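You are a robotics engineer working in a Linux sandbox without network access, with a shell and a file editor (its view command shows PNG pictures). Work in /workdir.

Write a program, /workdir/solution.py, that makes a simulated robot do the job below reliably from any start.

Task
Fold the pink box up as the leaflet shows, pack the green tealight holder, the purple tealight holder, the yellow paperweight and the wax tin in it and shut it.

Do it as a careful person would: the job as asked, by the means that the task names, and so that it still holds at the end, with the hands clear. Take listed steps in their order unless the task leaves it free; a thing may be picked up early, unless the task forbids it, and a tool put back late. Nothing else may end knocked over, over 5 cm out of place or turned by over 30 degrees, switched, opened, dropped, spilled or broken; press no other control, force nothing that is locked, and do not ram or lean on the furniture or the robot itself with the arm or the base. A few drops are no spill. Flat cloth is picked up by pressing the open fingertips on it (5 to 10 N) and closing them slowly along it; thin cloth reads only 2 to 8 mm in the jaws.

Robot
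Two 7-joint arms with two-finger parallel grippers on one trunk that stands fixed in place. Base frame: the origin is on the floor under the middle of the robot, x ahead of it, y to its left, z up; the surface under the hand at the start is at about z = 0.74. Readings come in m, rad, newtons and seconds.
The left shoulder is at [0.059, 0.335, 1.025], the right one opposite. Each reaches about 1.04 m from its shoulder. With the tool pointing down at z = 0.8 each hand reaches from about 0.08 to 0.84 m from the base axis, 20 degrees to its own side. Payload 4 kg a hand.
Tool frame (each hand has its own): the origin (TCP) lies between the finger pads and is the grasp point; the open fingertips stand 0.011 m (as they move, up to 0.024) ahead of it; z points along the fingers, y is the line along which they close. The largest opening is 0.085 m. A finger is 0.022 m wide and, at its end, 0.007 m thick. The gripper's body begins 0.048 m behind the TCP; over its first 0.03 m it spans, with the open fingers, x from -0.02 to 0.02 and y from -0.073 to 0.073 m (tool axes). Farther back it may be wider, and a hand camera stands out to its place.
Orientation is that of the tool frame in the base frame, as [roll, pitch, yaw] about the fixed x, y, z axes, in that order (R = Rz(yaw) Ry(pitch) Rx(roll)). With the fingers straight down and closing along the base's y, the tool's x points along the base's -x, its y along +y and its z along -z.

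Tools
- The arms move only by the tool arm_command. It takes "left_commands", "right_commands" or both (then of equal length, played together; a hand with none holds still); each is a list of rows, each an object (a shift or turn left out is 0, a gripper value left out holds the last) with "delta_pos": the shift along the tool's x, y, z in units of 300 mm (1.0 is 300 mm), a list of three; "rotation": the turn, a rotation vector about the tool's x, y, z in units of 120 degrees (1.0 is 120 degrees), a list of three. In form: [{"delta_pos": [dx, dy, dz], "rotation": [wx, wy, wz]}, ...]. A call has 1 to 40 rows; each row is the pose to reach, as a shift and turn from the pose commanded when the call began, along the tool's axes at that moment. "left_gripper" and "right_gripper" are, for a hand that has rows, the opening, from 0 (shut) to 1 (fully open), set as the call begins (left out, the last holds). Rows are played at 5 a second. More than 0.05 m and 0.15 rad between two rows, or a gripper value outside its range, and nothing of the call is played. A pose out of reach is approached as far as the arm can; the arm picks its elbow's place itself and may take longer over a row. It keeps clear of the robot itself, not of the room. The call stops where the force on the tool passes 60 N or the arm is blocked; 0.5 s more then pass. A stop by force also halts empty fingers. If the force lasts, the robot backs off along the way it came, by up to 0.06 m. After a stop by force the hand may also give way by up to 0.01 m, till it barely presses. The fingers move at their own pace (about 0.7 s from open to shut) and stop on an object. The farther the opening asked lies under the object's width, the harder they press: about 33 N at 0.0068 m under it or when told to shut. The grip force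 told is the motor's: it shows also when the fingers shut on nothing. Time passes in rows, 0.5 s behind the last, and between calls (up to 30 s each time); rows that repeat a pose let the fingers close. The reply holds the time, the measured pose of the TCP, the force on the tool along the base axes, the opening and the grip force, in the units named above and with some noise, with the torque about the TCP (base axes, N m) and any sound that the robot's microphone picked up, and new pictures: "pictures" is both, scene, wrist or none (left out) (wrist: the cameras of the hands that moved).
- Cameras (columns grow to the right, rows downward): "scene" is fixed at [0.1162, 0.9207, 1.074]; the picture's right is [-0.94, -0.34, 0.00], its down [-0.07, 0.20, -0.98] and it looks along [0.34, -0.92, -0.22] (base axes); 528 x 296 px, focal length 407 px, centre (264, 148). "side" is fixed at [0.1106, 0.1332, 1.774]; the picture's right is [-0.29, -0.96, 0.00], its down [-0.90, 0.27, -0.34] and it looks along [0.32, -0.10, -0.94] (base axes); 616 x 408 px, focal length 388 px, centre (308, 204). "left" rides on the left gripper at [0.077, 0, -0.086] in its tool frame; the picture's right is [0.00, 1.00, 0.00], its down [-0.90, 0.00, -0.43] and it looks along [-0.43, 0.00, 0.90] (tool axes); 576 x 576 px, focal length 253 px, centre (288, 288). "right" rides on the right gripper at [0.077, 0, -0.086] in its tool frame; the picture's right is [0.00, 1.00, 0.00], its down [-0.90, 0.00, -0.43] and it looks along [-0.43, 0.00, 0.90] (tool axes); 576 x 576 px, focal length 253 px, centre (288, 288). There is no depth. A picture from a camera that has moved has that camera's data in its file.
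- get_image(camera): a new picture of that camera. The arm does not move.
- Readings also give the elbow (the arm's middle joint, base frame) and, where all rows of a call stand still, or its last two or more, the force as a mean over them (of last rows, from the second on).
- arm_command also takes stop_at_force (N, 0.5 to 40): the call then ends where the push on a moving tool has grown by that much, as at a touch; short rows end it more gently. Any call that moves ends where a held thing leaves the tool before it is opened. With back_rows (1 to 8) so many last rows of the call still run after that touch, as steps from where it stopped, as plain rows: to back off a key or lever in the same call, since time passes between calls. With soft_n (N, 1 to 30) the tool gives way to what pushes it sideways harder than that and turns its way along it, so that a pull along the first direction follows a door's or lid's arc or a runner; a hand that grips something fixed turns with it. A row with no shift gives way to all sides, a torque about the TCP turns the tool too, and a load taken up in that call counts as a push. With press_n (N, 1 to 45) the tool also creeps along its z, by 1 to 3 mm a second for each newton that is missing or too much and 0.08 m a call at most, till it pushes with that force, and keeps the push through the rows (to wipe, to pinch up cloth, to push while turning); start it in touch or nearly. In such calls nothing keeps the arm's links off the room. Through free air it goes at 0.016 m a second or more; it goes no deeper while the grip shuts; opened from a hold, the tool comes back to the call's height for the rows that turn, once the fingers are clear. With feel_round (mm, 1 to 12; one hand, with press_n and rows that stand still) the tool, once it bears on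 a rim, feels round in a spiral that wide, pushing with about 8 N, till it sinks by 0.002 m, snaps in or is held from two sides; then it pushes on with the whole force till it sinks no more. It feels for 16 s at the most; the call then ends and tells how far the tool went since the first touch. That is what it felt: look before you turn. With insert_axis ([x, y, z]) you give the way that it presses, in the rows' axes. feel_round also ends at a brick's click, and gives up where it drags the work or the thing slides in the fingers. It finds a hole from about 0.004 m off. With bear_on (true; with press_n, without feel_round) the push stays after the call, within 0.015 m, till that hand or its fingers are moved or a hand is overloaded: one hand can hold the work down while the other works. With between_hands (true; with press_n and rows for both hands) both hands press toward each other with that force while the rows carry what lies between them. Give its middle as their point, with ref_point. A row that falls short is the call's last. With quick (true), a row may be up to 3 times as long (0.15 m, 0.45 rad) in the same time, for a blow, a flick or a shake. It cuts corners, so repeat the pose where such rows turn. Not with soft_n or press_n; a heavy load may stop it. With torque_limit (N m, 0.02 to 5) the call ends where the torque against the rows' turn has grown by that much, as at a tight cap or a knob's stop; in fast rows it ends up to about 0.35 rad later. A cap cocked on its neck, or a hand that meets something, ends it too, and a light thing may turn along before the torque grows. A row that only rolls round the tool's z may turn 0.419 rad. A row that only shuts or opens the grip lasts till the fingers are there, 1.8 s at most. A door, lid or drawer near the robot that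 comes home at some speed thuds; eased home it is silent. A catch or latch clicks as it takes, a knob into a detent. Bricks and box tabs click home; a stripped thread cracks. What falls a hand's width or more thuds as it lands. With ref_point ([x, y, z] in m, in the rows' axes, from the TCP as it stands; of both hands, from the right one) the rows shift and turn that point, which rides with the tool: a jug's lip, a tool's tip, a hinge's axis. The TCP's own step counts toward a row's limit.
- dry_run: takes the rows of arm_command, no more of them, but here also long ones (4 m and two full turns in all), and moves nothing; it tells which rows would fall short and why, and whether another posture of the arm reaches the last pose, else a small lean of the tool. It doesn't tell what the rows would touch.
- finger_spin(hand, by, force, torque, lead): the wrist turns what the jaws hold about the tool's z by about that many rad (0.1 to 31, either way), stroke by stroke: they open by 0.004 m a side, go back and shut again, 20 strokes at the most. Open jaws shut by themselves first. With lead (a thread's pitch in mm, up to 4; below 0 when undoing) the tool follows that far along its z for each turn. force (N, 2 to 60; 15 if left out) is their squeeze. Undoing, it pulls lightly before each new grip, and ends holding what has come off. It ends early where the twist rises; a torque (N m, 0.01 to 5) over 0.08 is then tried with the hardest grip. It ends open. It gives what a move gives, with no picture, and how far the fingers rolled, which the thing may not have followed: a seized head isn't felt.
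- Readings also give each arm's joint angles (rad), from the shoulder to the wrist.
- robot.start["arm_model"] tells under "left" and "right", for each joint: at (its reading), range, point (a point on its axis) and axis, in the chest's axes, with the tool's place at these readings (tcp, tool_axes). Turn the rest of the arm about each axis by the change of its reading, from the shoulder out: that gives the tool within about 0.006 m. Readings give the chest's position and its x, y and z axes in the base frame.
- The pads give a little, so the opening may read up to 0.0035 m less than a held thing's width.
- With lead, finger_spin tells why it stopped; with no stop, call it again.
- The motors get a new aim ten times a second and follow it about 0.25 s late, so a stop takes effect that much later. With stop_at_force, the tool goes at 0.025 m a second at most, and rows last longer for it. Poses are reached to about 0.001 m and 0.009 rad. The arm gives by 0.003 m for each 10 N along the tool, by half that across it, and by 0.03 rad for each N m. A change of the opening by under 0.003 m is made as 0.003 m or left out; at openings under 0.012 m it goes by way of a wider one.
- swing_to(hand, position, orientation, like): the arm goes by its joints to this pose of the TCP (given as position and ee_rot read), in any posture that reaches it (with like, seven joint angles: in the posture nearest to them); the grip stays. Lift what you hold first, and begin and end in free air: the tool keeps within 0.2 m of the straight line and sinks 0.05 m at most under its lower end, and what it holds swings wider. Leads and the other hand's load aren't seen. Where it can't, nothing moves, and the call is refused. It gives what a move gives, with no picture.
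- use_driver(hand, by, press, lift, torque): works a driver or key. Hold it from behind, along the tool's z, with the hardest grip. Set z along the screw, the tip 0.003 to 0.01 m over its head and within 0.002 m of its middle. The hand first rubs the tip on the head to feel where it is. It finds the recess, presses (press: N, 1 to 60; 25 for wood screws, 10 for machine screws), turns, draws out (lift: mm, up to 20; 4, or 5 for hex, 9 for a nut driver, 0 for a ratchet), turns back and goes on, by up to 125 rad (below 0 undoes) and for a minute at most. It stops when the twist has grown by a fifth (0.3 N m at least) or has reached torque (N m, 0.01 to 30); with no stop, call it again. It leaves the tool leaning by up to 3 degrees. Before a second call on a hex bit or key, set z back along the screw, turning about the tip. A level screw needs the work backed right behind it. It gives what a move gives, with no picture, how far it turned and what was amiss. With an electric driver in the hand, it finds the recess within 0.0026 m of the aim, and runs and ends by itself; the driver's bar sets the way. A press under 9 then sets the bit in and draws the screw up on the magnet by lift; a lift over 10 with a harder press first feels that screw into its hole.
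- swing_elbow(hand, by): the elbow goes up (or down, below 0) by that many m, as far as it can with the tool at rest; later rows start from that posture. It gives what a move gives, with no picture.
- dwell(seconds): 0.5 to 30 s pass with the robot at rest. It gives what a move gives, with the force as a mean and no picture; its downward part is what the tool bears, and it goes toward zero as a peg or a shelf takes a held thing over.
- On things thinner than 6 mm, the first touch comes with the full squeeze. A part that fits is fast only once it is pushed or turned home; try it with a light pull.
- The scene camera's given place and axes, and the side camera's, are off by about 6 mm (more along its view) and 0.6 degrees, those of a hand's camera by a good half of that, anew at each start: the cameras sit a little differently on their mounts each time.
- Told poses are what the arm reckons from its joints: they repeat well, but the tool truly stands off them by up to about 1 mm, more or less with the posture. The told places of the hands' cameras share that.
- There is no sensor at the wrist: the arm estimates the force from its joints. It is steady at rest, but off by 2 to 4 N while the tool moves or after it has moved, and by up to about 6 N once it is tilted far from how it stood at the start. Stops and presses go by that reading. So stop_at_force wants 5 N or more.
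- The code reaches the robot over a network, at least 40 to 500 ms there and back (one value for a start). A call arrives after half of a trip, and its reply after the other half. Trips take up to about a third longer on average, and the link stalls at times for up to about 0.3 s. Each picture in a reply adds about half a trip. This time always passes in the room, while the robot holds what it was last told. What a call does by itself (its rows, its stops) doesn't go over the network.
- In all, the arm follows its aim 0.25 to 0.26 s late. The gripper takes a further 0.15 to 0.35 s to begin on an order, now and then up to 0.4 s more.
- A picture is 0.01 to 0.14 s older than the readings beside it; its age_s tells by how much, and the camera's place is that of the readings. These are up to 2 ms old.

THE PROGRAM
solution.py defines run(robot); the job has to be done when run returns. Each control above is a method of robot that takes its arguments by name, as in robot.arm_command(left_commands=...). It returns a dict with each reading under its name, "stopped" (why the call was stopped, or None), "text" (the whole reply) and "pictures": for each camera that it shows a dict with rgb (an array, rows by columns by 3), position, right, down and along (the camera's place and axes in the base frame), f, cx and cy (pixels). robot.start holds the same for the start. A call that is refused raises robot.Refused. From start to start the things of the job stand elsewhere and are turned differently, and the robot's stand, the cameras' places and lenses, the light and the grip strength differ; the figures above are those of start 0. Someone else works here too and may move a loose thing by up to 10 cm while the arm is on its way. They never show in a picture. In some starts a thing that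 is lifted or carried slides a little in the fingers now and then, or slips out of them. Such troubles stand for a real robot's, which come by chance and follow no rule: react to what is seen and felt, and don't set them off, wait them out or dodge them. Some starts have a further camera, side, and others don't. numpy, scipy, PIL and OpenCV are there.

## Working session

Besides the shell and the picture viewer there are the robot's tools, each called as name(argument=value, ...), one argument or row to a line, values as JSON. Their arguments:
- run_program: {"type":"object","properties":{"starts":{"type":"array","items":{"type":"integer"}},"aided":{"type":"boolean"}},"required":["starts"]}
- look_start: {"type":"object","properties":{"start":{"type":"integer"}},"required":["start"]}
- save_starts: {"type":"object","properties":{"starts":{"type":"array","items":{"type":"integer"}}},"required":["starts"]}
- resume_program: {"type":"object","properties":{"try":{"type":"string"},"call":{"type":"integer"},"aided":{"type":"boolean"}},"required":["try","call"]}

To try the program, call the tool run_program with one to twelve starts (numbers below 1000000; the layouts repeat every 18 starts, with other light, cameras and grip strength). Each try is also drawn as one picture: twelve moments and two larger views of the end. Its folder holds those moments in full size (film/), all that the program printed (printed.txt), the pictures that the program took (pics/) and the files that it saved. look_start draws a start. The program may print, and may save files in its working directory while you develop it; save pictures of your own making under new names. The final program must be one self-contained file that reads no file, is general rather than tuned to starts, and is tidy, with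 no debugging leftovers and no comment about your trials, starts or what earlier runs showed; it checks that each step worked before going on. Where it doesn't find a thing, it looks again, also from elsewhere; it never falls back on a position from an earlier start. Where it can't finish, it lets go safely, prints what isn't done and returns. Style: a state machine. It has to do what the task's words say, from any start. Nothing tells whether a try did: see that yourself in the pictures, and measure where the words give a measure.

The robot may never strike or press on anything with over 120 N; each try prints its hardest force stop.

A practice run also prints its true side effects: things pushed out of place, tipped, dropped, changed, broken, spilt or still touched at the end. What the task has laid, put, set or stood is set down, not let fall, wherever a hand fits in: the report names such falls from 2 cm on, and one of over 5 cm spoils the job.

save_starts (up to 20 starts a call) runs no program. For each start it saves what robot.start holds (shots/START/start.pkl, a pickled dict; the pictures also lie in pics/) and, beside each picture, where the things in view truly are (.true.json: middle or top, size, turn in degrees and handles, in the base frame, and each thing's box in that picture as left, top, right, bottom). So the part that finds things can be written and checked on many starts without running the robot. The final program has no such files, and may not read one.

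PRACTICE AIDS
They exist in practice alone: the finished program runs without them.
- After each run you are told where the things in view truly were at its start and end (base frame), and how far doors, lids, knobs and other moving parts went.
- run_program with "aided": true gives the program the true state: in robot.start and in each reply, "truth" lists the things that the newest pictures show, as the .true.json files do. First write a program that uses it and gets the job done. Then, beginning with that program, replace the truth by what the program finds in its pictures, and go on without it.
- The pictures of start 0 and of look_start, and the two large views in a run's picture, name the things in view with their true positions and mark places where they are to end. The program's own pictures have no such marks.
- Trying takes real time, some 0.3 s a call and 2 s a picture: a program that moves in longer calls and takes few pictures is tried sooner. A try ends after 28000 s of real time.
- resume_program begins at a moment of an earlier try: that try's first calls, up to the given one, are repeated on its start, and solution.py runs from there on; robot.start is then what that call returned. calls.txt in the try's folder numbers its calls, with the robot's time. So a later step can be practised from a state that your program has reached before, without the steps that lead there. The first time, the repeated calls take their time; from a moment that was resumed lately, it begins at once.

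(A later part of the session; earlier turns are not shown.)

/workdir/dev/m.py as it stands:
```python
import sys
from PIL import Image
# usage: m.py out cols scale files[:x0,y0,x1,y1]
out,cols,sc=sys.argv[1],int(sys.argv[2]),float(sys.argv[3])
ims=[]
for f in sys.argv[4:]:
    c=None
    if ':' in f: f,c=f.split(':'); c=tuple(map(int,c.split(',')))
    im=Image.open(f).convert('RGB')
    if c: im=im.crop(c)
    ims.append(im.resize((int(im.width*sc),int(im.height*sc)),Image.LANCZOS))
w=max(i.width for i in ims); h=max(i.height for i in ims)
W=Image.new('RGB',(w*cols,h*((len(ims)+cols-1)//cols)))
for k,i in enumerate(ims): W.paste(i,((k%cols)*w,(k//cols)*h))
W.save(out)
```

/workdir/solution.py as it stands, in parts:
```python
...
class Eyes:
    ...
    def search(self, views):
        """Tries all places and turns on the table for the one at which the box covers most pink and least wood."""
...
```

View /workdir/dev/a.png

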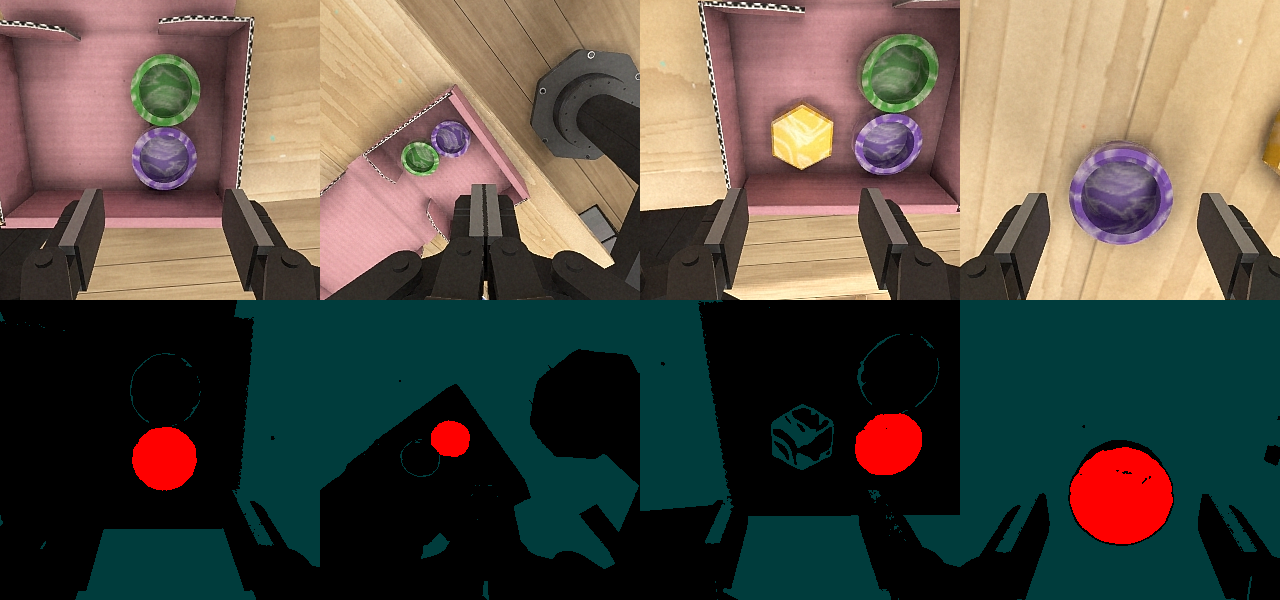

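run_program(
  starts=[75,76,77,78,79,80],
)

```text
start 75: the program ran to its end; ended at 871 s after 428 calls; force stops 0; side effects: none; picture: runs/075_start75/film.png
truly, at the start (base frame, m): pink box middle [0.441, 0.016, 0.741], turned -95.0 degrees; green tealight holder middle [0.397, 0.287, 0.751], turned -60.0 degrees; pink box inside top [0.443, 0.015, 0.743], turned -95.0 degrees; purple tealight holder middle [0.4, -0.26, 0.751], turned -172.0 degrees; yellow paperweight middle [0.619, -0.171, 0.749], turned -21.0 degrees; wax tin middle [0.53, 0.224, 0.749], turned -11.0 degrees; pink box right back ear middle [0.526, -0.104, 0.741], turned to 0.0 degrees (shut 90.0, open 0.0); pink box right side middle [0.431, -0.095, 0.741], turned to 0.0 degrees (shut 90.0, open 0.0); pink box left side middle [0.452, 0.126, 0.741], turned to 0.0 degrees (shut 90.0, open 0.0); pink box right lid wing middle [0.621, -0.102, 0.741], turned to 0.0 degrees (shut 90.0, open 0.0); pink box left back ear middle [0.547, 0.117, 0.741], turned to 0.0 degrees (shut 90.0, open 0.0); pink box back wall middle [0.537, 0.007, 0.741], turned to -0.0 degrees (shut 90.0, open 0.0); pink box left front ear middle [0.355, 0.135, 0.741], turned to -0.0 degrees (shut 90.0, open 0.0); pink box left lid wing middle [0.64, 0.098, 0.741], turned to 0.0 degrees (shut 90.0, open 0.0); pink box right front ear middle [0.334, -0.086, 0.741], turned to -0.0 degrees (shut 90.0, open 0.0); pink box lid middle [0.628, -0.002, 0.741], turned to 0.0 degrees (shut 90.0, open 0.0)
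truly, at the end (base frame, m): pink box middle [0.359, 0.029, 0.741], turned -98.0 degrees; green tealight holder middle [0.386, -0.01, 0.754], turned -68.0 degrees; pink box inside top [0.361, 0.029, 0.743], turned -98.0 degrees; purple tealight holder middle [0.327, -0.001, 0.754], turned -165.0 degrees; yellow paperweight middle [0.342, 0.066, 0.752], turned -8.0 degrees; wax tin middle [0.396, 0.057, 0.752], turned -19.0 degrees; pink box left side middle [0.372, 0.115, 0.766], turned to 89.3 degrees (shut 90.0, open 0.0); pink box left lid wing middle [0.373, 0.11, 0.77], turned to 88.8 degrees (shut 90.0, open 0.0); pink box right lid wing middle [0.35, -0.053, 0.77], turned to 89.0 degrees (shut 90.0, open 0.0); pink box right side middle [0.347, -0.057, 0.766], turned to 89.3 degrees (shut 90.0, open 0.0); pink box right back ear middle [0.418, -0.04, 0.766], turned to 89.8 degrees (shut 90.0, open 0.0); pink box left back ear middle [0.436, 0.078, 0.766], turned to 89.8 degrees (shut 90.0, open 0.0); pink box left front ear middle [0.3, 0.096, 0.766], turned to 89.6 degrees (shut 90.0, open 0.0); pink box lid middle [0.364, 0.028, 0.789], turned to 91.2 degrees (shut 90.0, open 0.0); pink box back wall middle [0.43, 0.019, 0.766], turned to 90.3 degrees (shut 90.0, open 0.0); pink box right front ear middle [0.283, -0.018, 0.766], turned to 89.6 degrees (shut 90.0, open 0.0)
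truly, parts that move: pink box right back ear turns from 90 (shut) to 0 (open) degrees: 0 at the start, -2.6 to 162.3 on the way, 89.8 at the end; pink box right side turns from 90 (shut) to 0 (open) degrees: 0 at the start, 0 to 135.9 on the way, 89.3 at the end; pink box left side turns from 90 (shut) to 0 (open) degrees: 0 at the start, 0 to 135.5 on the way, 89.3 at the end; pink box right lid wing turns from 90 (shut) to 0 (open) degrees: 0 at the start, 0 to 172 on the way, 89 at the end; pink box left back ear turns from 90 (shut) to 0 (open) degrees: 0 at the start, -1.9 to 161.6 on the way, 89.8 at the end; pink box back wall turns from 90 (shut) to 0 (open) degrees: -0 at the start, -2.1 to 90.5 on the way, 90.3 at the end; pink box left front ear turns from 90 (shut) to 0 (open) degrees: -0 at the start, -1.9 to 161.1 on the way, 89.6 at the end; pink box left lid wing turns from 90 (shut) to 0 (open) degrees: 0 at the start, 0 to 171.2 on the way, 88.8 at the end
The box is folded, packed and shut.

start 76: the program ran to its end; ended at 1015 s after 427 calls; force stops 0; side effects: none; picture: runs/075_start76/film.png
truly, at the start (base frame, m): pink box middle [0.522, -0.041, 0.741], turned -92.0 degrees; green tealight holder middle [0.361, 0.232, 0.751], turned 54.0 degrees; pink box inside top [0.523, -0.041, 0.743], turned -92.0 degrees; purple tealight holder middle [0.314, 0.109, 0.751], turned 137.0 degrees; yellow paperweight middle [0.422, -0.221, 0.749], turned 98.0 degrees; wax tin middle [0.505, 0.168, 0.749], turned -121.0 degrees; pink box left side middle [0.526, 0.07, 0.741], turned to 0.0 degrees (shut 90.0, open 0.0); pink box left front ear middle [0.429, 0.075, 0.741], turned to -0.0 degrees (shut 90.0, open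 0.0); pink box right front ear middle [0.419, -0.147, 0.741], turned to -0.0 degrees (shut 90.0, open 0.0); pink box left back ear middle [0.622, 0.066, 0.741], turned to 0.0 degrees (shut 90.0, open 0.0); pink box right side middle [0.517, -0.152, 0.741], turned to 0.0 degrees (shut 90.0, open 0.0); pink box front wall middle [0.425, -0.036, 0.741], turned to -0.0 degrees (shut 90.0, open 0.0); pink box wall top middle [0.398, -0.035, 0.741], turned to -0.0 degrees (shut 90.0, open 0.0); pink box inner wall middle [0.37, -0.034, 0.741], turned to 0.0 degrees (shut 90.0, open 0.0); pink box right back ear middle [0.612, -0.156, 0.741], turned to 0.0 degrees (shut 90.0, open 0.0); pink box left lid wing middle [0.716, 0.052, 0.741], turned to 0.0 degrees (shut 90.0, open 0.0)
truly, at the end (base frame, m): pink box middle [0.372, -0.03, 0.741], turned -95.0 degrees; green tealight holder middle [0.4, -0.066, 0.754], turned 50.0 degrees; pink box inside top [0.374, -0.03, 0.743], turned -95.0 degrees; purple tealight holder middle [0.344, -0.062, 0.754], turned 178.0 degrees; yellow paperweight middle [0.355, 0.005, 0.752], turned 115.0 degrees; wax tin middle [0.408, 0.002, 0.752], turned -125.0 degrees; folded teal t-shirt middle [0.446, -0.445, 0.771], turned -89.0 degrees; folded teal t-shirt middle [0.449, -0.44, 0.75], turned -91.0 degrees; pink box left side middle [0.379, 0.057, 0.766], turned to 89.3 degrees (shut 90.0, open 0.0); pink box left lid wing middle [0.381, 0.052, 0.77], turned to 90.6 degrees (shut 90.0, open 0.0); pink box right side middle [0.365, -0.116, 0.766], turned to 89.3 degrees (shut 90.0, open 0.0); pink box right lid wing middle [0.368, -0.112, 0.77], turned to 89.8 degrees (shut 90.0, open 0.0); pink box right back ear middle [0.436,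 -0.094, 0.766], turned to 89.8 degrees (shut 90.0, open 0.0); pink box left back ear middle [0.445, 0.024, 0.766], turned to 89.8 degrees (shut 90.0, open 0.0); pink box left front ear middle [0.309, 0.033, 0.766], turned to 89.6 degrees (shut 90.0, open 0.0); pink box right front ear middle [0.3, -0.082, 0.766], turned to 89.6 degrees (shut 90.0, open 0.0)
truly, parts that move: pink box left side turns from 90 (shut) to 0 (open) degrees: 0 at the start, 0 to 135.4 on the way, 89.3 at the end; pink box left front ear turns from 90 (shut) to 0 (open) degrees: -0 at the start, -1.6 to 162.5 on the way, 89.6 at the end; pink box right front ear turns from 90 (shut) to 0 (open) degrees: -0 at the start, -2 to 161.4 on the way, 89.6 at the end; pink box left back ear turns from 90 (shut) to 0 (open) degrees: 0 at the start, -1.6 to 161.1 on the way, 89.8 at the end; pink box right side turns from 90 (shut) to 0 (open) degrees: 0 at the start, 0 to 135.5 on the way, 89.3 at the end; pink box front wall turns from 90 (shut) to 0 (open) degrees: -0 at the start, -0.1 to 90.6 on the way, 89.4 at the end; pink box wall top turns from 90 (shut) to 0 (open) degrees: -0 at the start, -0 to 90.3 on the way, 87 at the end; pink box inner wall turns from 90 (shut) to 0 (open) degrees: 0 at the start, 0 to 138.5 on the way, 92.1 at the end
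The box is folded, packed and shut.

start 77: the program ran to its end; ended at 1021 s after 444 calls; force stops 0; side effects: none; picture: runs/075_start77/film.png
truly, at the start (base frame, m): pink box middle [0.513, 0.056, 0.741], turned -75.0 degrees; green tealight holder middle [0.431, 0.304, 0.751], turned -132.0 degrees; pink box inside top [0.515, 0.057, 0.743], turned -75.0 degrees; purple tealight holder middle [0.432, -0.241, 0.751], turned 61.0 degrees; yellow paperweight middle [0.435, -0.161, 0.749], turned -2.0 degrees; wax tin middle [0.646, 0.323, 0.749], turned -146.0 degrees; pink box right front ear middle [0.449, -0.077, 0.741], turned to -0.0 degrees (shut 90.0, open 0.0); pink box right side middle [0.543, -0.051, 0.741], turned to 0.0 degrees (shut 90.0, open 0.0); pink box left side middle [0.484, 0.163, 0.741], turned to 0.0 degrees (shut 90.0, open 0.0); pink box left back ear middle [0.576, 0.189, 0.741], turned to 0.0 degrees (shut 90.0, open 0.0); pink box left front ear middle [0.39, 0.137, 0.741], turned to -0.0 degrees (shut 90.0, open 0.0); pink box right back ear middle [0.635, -0.025, 0.741], turned to 0.0 degrees (shut 90.0, open 0.0); pink box left lid wing middle [0.67, 0.204, 0.741], turned to 0.0 degrees (shut 90.0, open 0.0); folded teal t-shirt middle [0.496, -0.445, 0.771], turned -89.0 degrees; pink box back wall middle [0.606, 0.082, 0.741], turned to -0.0 degrees (shut 90.0, open 0.0); pink box front wall middle [0.42, 0.031, 0.741], turned to -0.0 degrees (shut 90.0, open 0.0)
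truly, at the end (base frame, m): pink box middle [0.42, 0.027, 0.741], turned -74.0 degrees; green tealight holder middle [0.457, 0.003, 0.754], turned -130.0 degrees; pink box inside top [0.422, 0.028, 0.743], turned -74.0 degrees; purple tealight holder middle [0.402, -0.014, 0.754], turned 63.0 degrees; yellow paperweight middle [0.388, 0.053, 0.752], turned 17.0 degrees; wax tin middle [0.44, 0.069, 0.752], turned -144.0 degrees; pink box left lid wing middle [0.399, 0.107, 0.77], turned to 89.6 degrees (shut 90.0, open 0.0); pink box left side middle [0.396, 0.111, 0.766], turned to 89.3 degrees (shut 90.0, open 0.0); pink box right side middle [0.444, -0.056, 0.766], turned to 89.3 degrees (shut 90.0, open 0.0); pink box right lid wing middle [0.445, -0.051, 0.77], turned to 89.7 degrees (shut 90.0, open 0.0); pink box left back ear middle [0.469, 0.103, 0.766], turned to 89.8 degrees (shut 90.0, open 0.0); pink box right front ear middle [0.37, -0.047, 0.766], turned to 89.6 degrees (shut 90.0, open 0.0); folded teal t-shirt middle [0.496, -0.445, 0.771], turned -89.0 degrees; folded teal t-shirt middle [0.499, -0.441, 0.75], turned -91.0 degrees; pink box wall top middle [0.354, 0.008, 0.791], turned to 86.0 degrees (shut 90.0, open 0.0); pink box right back ear middle [0.502, -0.01, 0.766], turned to 89.8 degrees (shut 90.0, open 0.0)
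truly, parts that move: pink box right front ear turns from 90 (shut) to 0 (open) degrees: -0 at the start, -0.9 to 164.2 on the way, 89.6 at the end; pink box right side turns from 90 (shut) to 0 (open) degrees: 0 at the start, 0 to 134.7 on the way, 89.3 at the end; pink box left side turns from 90 (shut) to 0 (open) degrees: 0 at the start, 0 to 135 on the way, 89.3 at the end; pink box left back ear turns from 90 (shut) to 0 (open) degrees: 0 at the start, -1.4 to 161.6 on the way, 89.8 at the end; pink box left front ear turns from 90 (shut) to 0 (open) degrees: -0 at the start, -1.4 to 161.2 on the way, 89.6 at the end; pink box right back ear turns from 90 (shut) to 0 (open) degrees: 0 at the start, -0.9 to 161.5 on the way, 89.8 at the end; pink box left lid wing turns from 90 (shut) to 0 (open) degrees: 0 at the start, 0 to 172 on the way, 89.6 at the end; pink box back wall turns from 90 (shut) to 0 (open) degrees: -0 at the start, -1.3 to 90.5 on the way, 90.3 at the end
The box is folded, packed and shut.

start 78: the program ran to its end; ended at 919 s after 416 calls; force stops 0; side effects: none; picture: runs/075_start78/film.png
truly, at the start (base frame, m): pink box middle [0.405, -0.029, 0.741], turned -61.0 degrees; green tealight holder middle [0.435, 0.271, 0.751], turned -18.0 degrees; pink box inside top [0.407, -0.028, 0.743], turned -61.0 degrees; purple tealight holder middle [0.412, -0.26, 0.751], turned -124.0 degrees; yellow paperweight middle [0.544, -0.21, 0.749], turned -105.0 degrees; wax tin middle [0.321, 0.171, 0.749], turned 40.0 degrees; pink box left lid wing middle [0.523, 0.151, 0.741], turned to 0.0 degrees (shut 90.0, open 0.0); pink box right side middle [0.459, -0.126, 0.741], turned to 0.0 degrees (shut 90.0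, open 0.0); pink box left back ear middle [0.435, 0.115, 0.741], turned to 0.0 degrees (shut 90.0, open 0.0); pink box right front ear middle [0.373, -0.173, 0.741], turned to -0.0 degrees (shut 90.0, open 0.0); pink box lid middle [0.569, 0.062, 0.741], turned to -0.0 degrees (shut 90.0, open 0.0); pink box lid flap middle [0.645, 0.104, 0.741], turned to 0.0 degrees (shut 90.0, open 0.0); pink box right back ear middle [0.542, -0.079, 0.741], turned to 0.0 degrees (shut 90.0, open 0.0); pink box back wall middle [0.489, 0.018, 0.741], turned to -0.0 degrees (shut 90.0, open 0.0); pink box left side middle [0.351, 0.069, 0.741], turned to 0.0 degrees (shut 90.0, open 0.0); pink box front wall middle [0.321, -0.075, 0.741], turned to -0.0 degrees (shut 90.0, open 0.0)
truly, at the end (base frame, m): pink box middle [0.394, -0.029, 0.741], turned -61.0 degrees; green tealight holder middle [0.436, -0.045, 0.754], turned -5.0 degrees; pink box inside top [0.396, -0.028, 0.743], turned -61.0 degrees; purple tealight holder middle [0.391, -0.071, 0.754], turned -110.0 degrees; yellow paperweight middle [0.36, -0.011, 0.752], turned -92.0 degrees; wax tin middle [0.406, 0.017, 0.752], turned 54.0 degrees; pink box left back ear middle [0.426, 0.056, 0.766], turned to 89.6 degrees (shut 90.0, open 0.0); pink box right side middle [0.436, -0.105, 0.766], turned to 89.4 degrees (shut 90.0, open 0.0); pink box right front ear middle [0.362, -0.112, 0.766], turned to 89.6 degrees (shut 90.0, open 0.0); pink box right lid wing middle [0.436, -0.1, 0.77], turned to 89.2 degrees (shut 90.0, open 0.0); pink box left lid wing middle [0.357, 0.045, 0.77], turned to 89.3 degrees (shut 90.0, open 0.0); pink box left side middle [0.353, 0.047, 0.766], turned to 89.4 degrees (shut 90.0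, open 0.0); folded teal t-shirt middle [0.396, -0.495, 0.771], turned -89.0 degrees; folded teal t-shirt middle [0.399, -0.491, 0.75], turned -91.0 degrees; pink box wall top middle [0.334, -0.062, 0.791], turned to 88.0 degrees (shut 90.0, open 0.0); pink box back wall middle [0.457, 0.005, 0.766], turned to 89.7 degrees (shut 90.0, open 0.0)
truly, parts that move: pink box left lid wing turns from 90 (shut) to 0 (open) degrees: 0 at the start, 0 to 170.4 on the way, 89.3 at the end; pink box right side turns from 90 (shut) to 0 (open) degrees: 0 at the start, 0 to 135.4 on the way, 89.4 at the end; pink box left back ear turns from 90 (shut) to 0 (open) degrees: 0 at the start, -4.5 to 162.2 on the way, 89.6 at the end; pink box right front ear turns from 90 (shut) to 0 (open) degrees: -0 at the start, -1.7 to 161.9 on the way, 89.6 at the end; pink box lid turns from 90 (shut) to 0 (open) degrees: -0 at the start, -0.1 to 92.1 on the way, 92.1 at the end; pink box lid flap turns from 90 (shut) to 0 (open) degrees: 0 at the start, 0 to 109 on the way, 88.1 at the end; pink box right back ear turns from 90 (shut) to 0 (open) degrees: 0 at the start, -1.7 to 162.8 on the way, 89.6 at the end; pink box back wall turns from 90 (shut) to 0 (open) degrees: -0 at the start, -1.6 to 90.5 on the way, 89.7 at the end
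The box is folded, packed and shut.

start 79: the program ran to its end; ended at 890 s after 429 calls; force stops 0; side effects: none; picture: runs/075_start79/film.png
truly, at the start (base frame, m): pink box middle [0.427, 0.036, 0.741], turned -103.0 degrees; green tealight holder middle [0.514, 0.244, 0.751], turned 124.0 degrees; pink box inside top [0.429, 0.035, 0.743], turned -103.0 degrees; purple tealight holder middle [0.476, -0.268, 0.751], turned -67.0 degrees; yellow paperweight middle [0.383, -0.204, 0.749], turned 157.0 degrees; wax tin middle [0.367, 0.279, 0.749], turned -1.0 degrees; pink box right back ear middle [0.495, -0.094, 0.741], turned to 0.0 degrees (shut 90.0, open 0.0); pink box right lid wing middle [0.59, -0.106, 0.741], turned to 0.0 degrees (shut 90.0, open 0.0); pink box left side middle [0.453, 0.144, 0.741], turned to 0.0 degrees (shut 90.0, open 0.0); pink box left back ear middle [0.546, 0.122, 0.741], turned to 0.0 degrees (shut 90.0, open 0.0); pink box right side middle [0.402, -0.073, 0.741], turned to 0.0 degrees (shut 90.0, open 0.0); pink box left front ear middle [0.358, 0.166, 0.741], turned to -0.0 degrees (shut 90.0, open 0.0); pink box left lid wing middle [0.635, 0.09, 0.741], turned to 0.0 degrees (shut 90.0, open 0.0); pink box back wall middle [0.521, 0.014, 0.741], turned to -0.0 degrees (shut 90.0, open 0.0); pink box lid middle [0.61, -0.007, 0.741], turned to 0.0 degrees (shut 90.0, open 0.0); pink box right front ear middle [0.307, -0.05, 0.741], turned to -0.0 degrees (shut 90.0, open 0.0)
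truly, at the end (base frame, m): pink box middle [0.367, 0.046, 0.741], turned -102.0 degrees; green tealight holder middle [0.387, 0.007, 0.754], turned 112.0 degrees; pink box inside top [0.368, 0.045, 0.743], turned -102.0 degrees; purple tealight holder middle [0.335, 0.018, 0.754], turned -64.0 degrees; yellow paperweight middle [0.351, 0.084, 0.752], turned 168.0 degrees; wax tin middle [0.408, 0.074, 0.752], turned -13.0 degrees; pink box left side middle [0.385, 0.131, 0.766], turned to 89.3 degrees (shut 90.0, open 0.0); pink box left lid wing middle [0.386, 0.126, 0.77], turned to 89.4 degrees (shut 90.0, open 0.0); pink box right lid wing middle [0.352, -0.035, 0.77], turned to 88.7 degrees (shut 90.0, open 0.0); pink box right back ear middle [0.421, -0.026, 0.766], turned to 89.8 degrees (shut 90.0, open 0.0); pink box right side middle [0.348, -0.039, 0.766], turned to 89.3 degrees (shut 90.0, open 0.0); pink box left front ear middle [0.312, 0.116, 0.766], turned to 89.6 degrees (shut 90.0, open 0.0); pink box left back ear middle [0.446, 0.09, 0.766], turned to 89.8 degrees (shut 90.0, open 0.0); pink box back wall middle [0.436, 0.031, 0.766], turned to 90.3 degrees (shut 90.0, open 0.0); pink box lid middle [0.371, 0.045, 0.789], turned to 91.4 degrees (shut 90.0, open 0.0); pink box right front ear middle [0.288, 0.004, 0.766], turned to 89.6 degrees (shut 90.0, open 0.0)
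truly, parts that move: pink box right back ear turns from 90 (shut) to 0 (open) degrees: 0 at the start, -1.8 to 161.9 on the way, 89.8 at the end; pink box right lid wing turns from 90 (shut) to 0 (open) degrees: 0 at the start, 0 to 169.7 on the way, 88.7 at the end; pink box left side turns from 90 (shut) to 0 (open) degrees: 0 at the start, 0 to 135.9 on the way, 89.3 at the end; pink box left back ear turns from 90 (shut) to 0 (open) degrees: 0 at the start, -2.4 to 162 on the way, 89.8 at the end; pink box right side turns from 90 (shut) to 0 (open) degrees: 0 at the start, 0 to 135.4 on the way, 89.3 at the end; pink box left front ear turns from 90 (shut) to 0 (open) degrees: -0 at the start, -2.4 to 161.3 on the way, 89.6 at the end; pink box left lid wing turns from 90 (shut) to 0 (open) degrees: 0 at the start, 0 to 172 on the way, 89.4 at the end; pink box back wall turns from 90 (shut) to 0 (open) degrees: -0 at the start, -1.5 to 90.5 on the way, 90.3 at the end
The box is folded, packed and shut.

start 80: the program ran to its end; ended at 866 s after 423 calls; force stops 0; side effects: none; picture: runs/075_start80/film.png
truly, at the start (base frame, m): pink box middle [0.51, 0.003, 0.741], turned -108.0 degrees; green tealight holder middle [0.661, 0.201, 0.751], turned 130.0 degrees; pink box inside top [0.511, 0.002, 0.743], turned -108.0 degrees; purple tealight holder middle [0.577, -0.246, 0.751], turned 63.0 degrees; yellow paperweight middle [0.475, -0.351, 0.749], turned -47.0 degrees; wax tin middle [0.474, 0.231, 0.749], turned 161.0 degrees; pink box right back ear middle [0.565, -0.132, 0.741], turned to 0.0 degrees (shut 90.0, open 0.0); pink box right side middle [0.474, -0.103, 0.741], turned to 0.0 degrees (shut 90.0, open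 0.0); pink box left front ear middle [0.452, 0.139, 0.741], turned to -0.0 degrees (shut 90.0, open 0.0); pink box left side middle [0.545, 0.108, 0.741], turned to 0.0 degrees (shut 90.0, open 0.0); pink box right lid wing middle [0.658, -0.152, 0.741], turned to 0.0 degrees (shut 90.0, open 0.0); pink box right front ear middle [0.382, -0.072, 0.741], turned to -0.0 degrees (shut 90.0, open 0.0); pink box left back ear middle [0.635, 0.078, 0.741], turned to 0.0 degrees (shut 90.0, open 0.0); pink box front wall middle [0.418, 0.033, 0.741], turned to -0.0 degrees (shut 90.0, open 0.0); pink box wall top middle [0.392, 0.042, 0.741], turned to -0.0 degrees (shut 90.0, open 0.0); pink box back wall middle [0.601, -0.027, 0.741], turned to -0.0 degrees (shut 90.0, open 0.0)
truly, at the end (base frame, m): pink box middle [0.414, 0.032, 0.741], turned -109.0 degrees; green tealight holder middle [0.431, -0.007, 0.754], turned 95.0 degrees; pink box inside top [0.416, 0.031, 0.743], turned -109.0 degrees; purple tealight holder middle [0.381, 0.01, 0.754], turned 74.0 degrees; yellow paperweight middle [0.404, 0.073, 0.752], turned 41.0 degrees; wax tin middle [0.456, 0.057, 0.752], turned 142.0 degrees; pink box left side middle [0.442, 0.114, 0.766], turned to 89.3 degrees (shut 90.0, open 0.0); pink box left lid wing middle [0.443, 0.109, 0.77], turned to 89.4 degrees (shut 90.0, open 0.0); pink box right lid wing middle [0.39, -0.047, 0.77], turned to 89.2 degrees (shut 90.0, open 0.0); pink box right side middle [0.386, -0.05, 0.766], turned to 89.3 degrees (shut 90.0, open 0.0); pink box right back ear middle [0.46, -0.046, 0.766], turned to 89.6 degrees (shut 90.0, open 0.0); pink box left front ear middle [0.368, 0.108, 0.766], turned to 89.6 degrees (shut 90.0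, open 0.0); pink box wall top middle [0.35, 0.054, 0.791], turned to 88.1 degrees (shut 90.0, open 0.0); pink box left back ear middle [0.498, 0.066, 0.766], turned to 89.6 degrees (shut 90.0, open 0.0); pink box lid middle [0.419, 0.03, 0.789], turned to 91.8 degrees (shut 90.0, open 0.0); pink box right front ear middle [0.331, -0.001, 0.766], turned to 89.6 degrees (shut 90.0, open 0.0)
truly, parts that move: pink box right back ear turns from 90 (shut) to 0 (open) degrees: 0 at the start, -3 to 163.1 on the way, 89.6 at the end; pink box right side turns from 90 (shut) to 0 (open) degrees: 0 at the start, 0 to 136.3 on the way, 89.3 at the end; pink box left front ear turns from 90 (shut) to 0 (open) degrees: -0 at the start, -1.8 to 159.6 on the way, 89.6 at the end; pink box left side turns from 90 (shut) to 0 (open) degrees: 0 at the start, 0 to 135.5 on the way, 89.3 at the end; pink box right lid wing turns from 90 (shut) to 0 (open) degrees: 0 at the start, 0 to 172 on the way, 89.2 at the end; pink box right front ear turns from 90 (shut) to 0 (open) degrees: -0 at the start, -3 to 161 on the way, 89.6 at the end; pink box left back ear turns from 90 (shut) to 0 (open) degrees: 0 at the start, -1.8 to 161.8 on the way, 89.6 at the end; pink box front wall turns from 90 (shut) to 0 (open) degrees: -0 at the start, -0.1 to 90.6 on the way, 89.4 at the end
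The box is folded, packed and shut.
```

```bash
cd /workdir && python3 dev/m.py dev/b.png 3 1.0 runs/075_start*/film/11_*.png; cmp solution.py runs/075_start80/solution.py && cmp solution.py dev/bak17/solution.py && echo same; cat runs/07[345]_start*/printed.txt | sort | uniq -c; python3 - <<'E'
import ast,re
s=open('solution.py').read(); t=ast.parse(s)
names=[n.name for n in ast.walk(t) if isinstance(n,(ast.FunctionDef,ast.ClassDef))]
names+=[a.asname or a.name for n in t.body if isinstance(n,(ast.Import,ast.ImportFrom)) for a in n.names]
names+=[x.id for n in t.body if isinstance(n,ast.Assign) for tg in n.targets for x in ast.walk(tg) if isinstance(x,ast.Name)]
print('unused:',[n for n in names if len(re.findall(r'\b%s\b'%n,s))<2])
print([l for l in s.splitlines() if re.search(r'\bopen\(|pickle|truth|debug|imwrite|\.save|trial|start \d',l)])
print([l.strip() for l in s.splitlines() if 'print(' in l])
E
```

```text
same
      1 Could not pack the green tealight holder: the green tealight holder is not between the fingers.
      1 Could not pack the purple tealight holder: the purple tealight holder does not lie in its place.
      2 Could not pack the yellow paperweight: the yellow paperweight is not between the fingers.
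     18 The box is folded, packed and shut.
unused: []
[]
["print('Could not %s: %s.' % (title, trouble))", "print('Not done: %s.' % '; '.join(entry[0] for entry in STATES[state:]))", "print('The box is folded, packed and shut.')"]
```

View /workdir/dev/b.png

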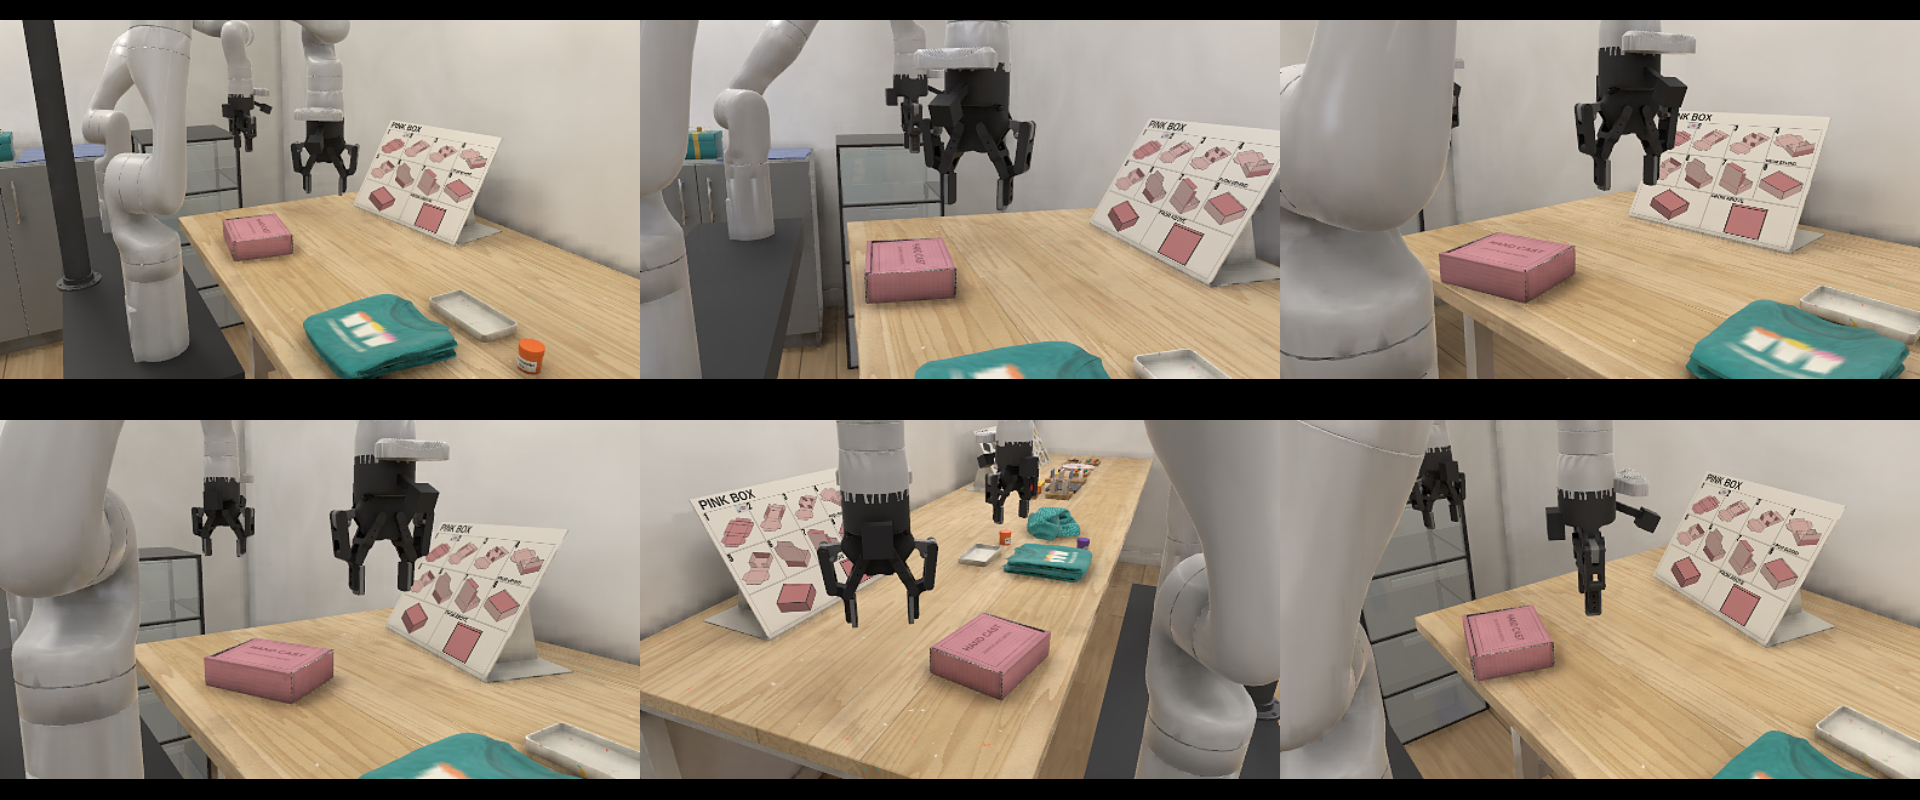

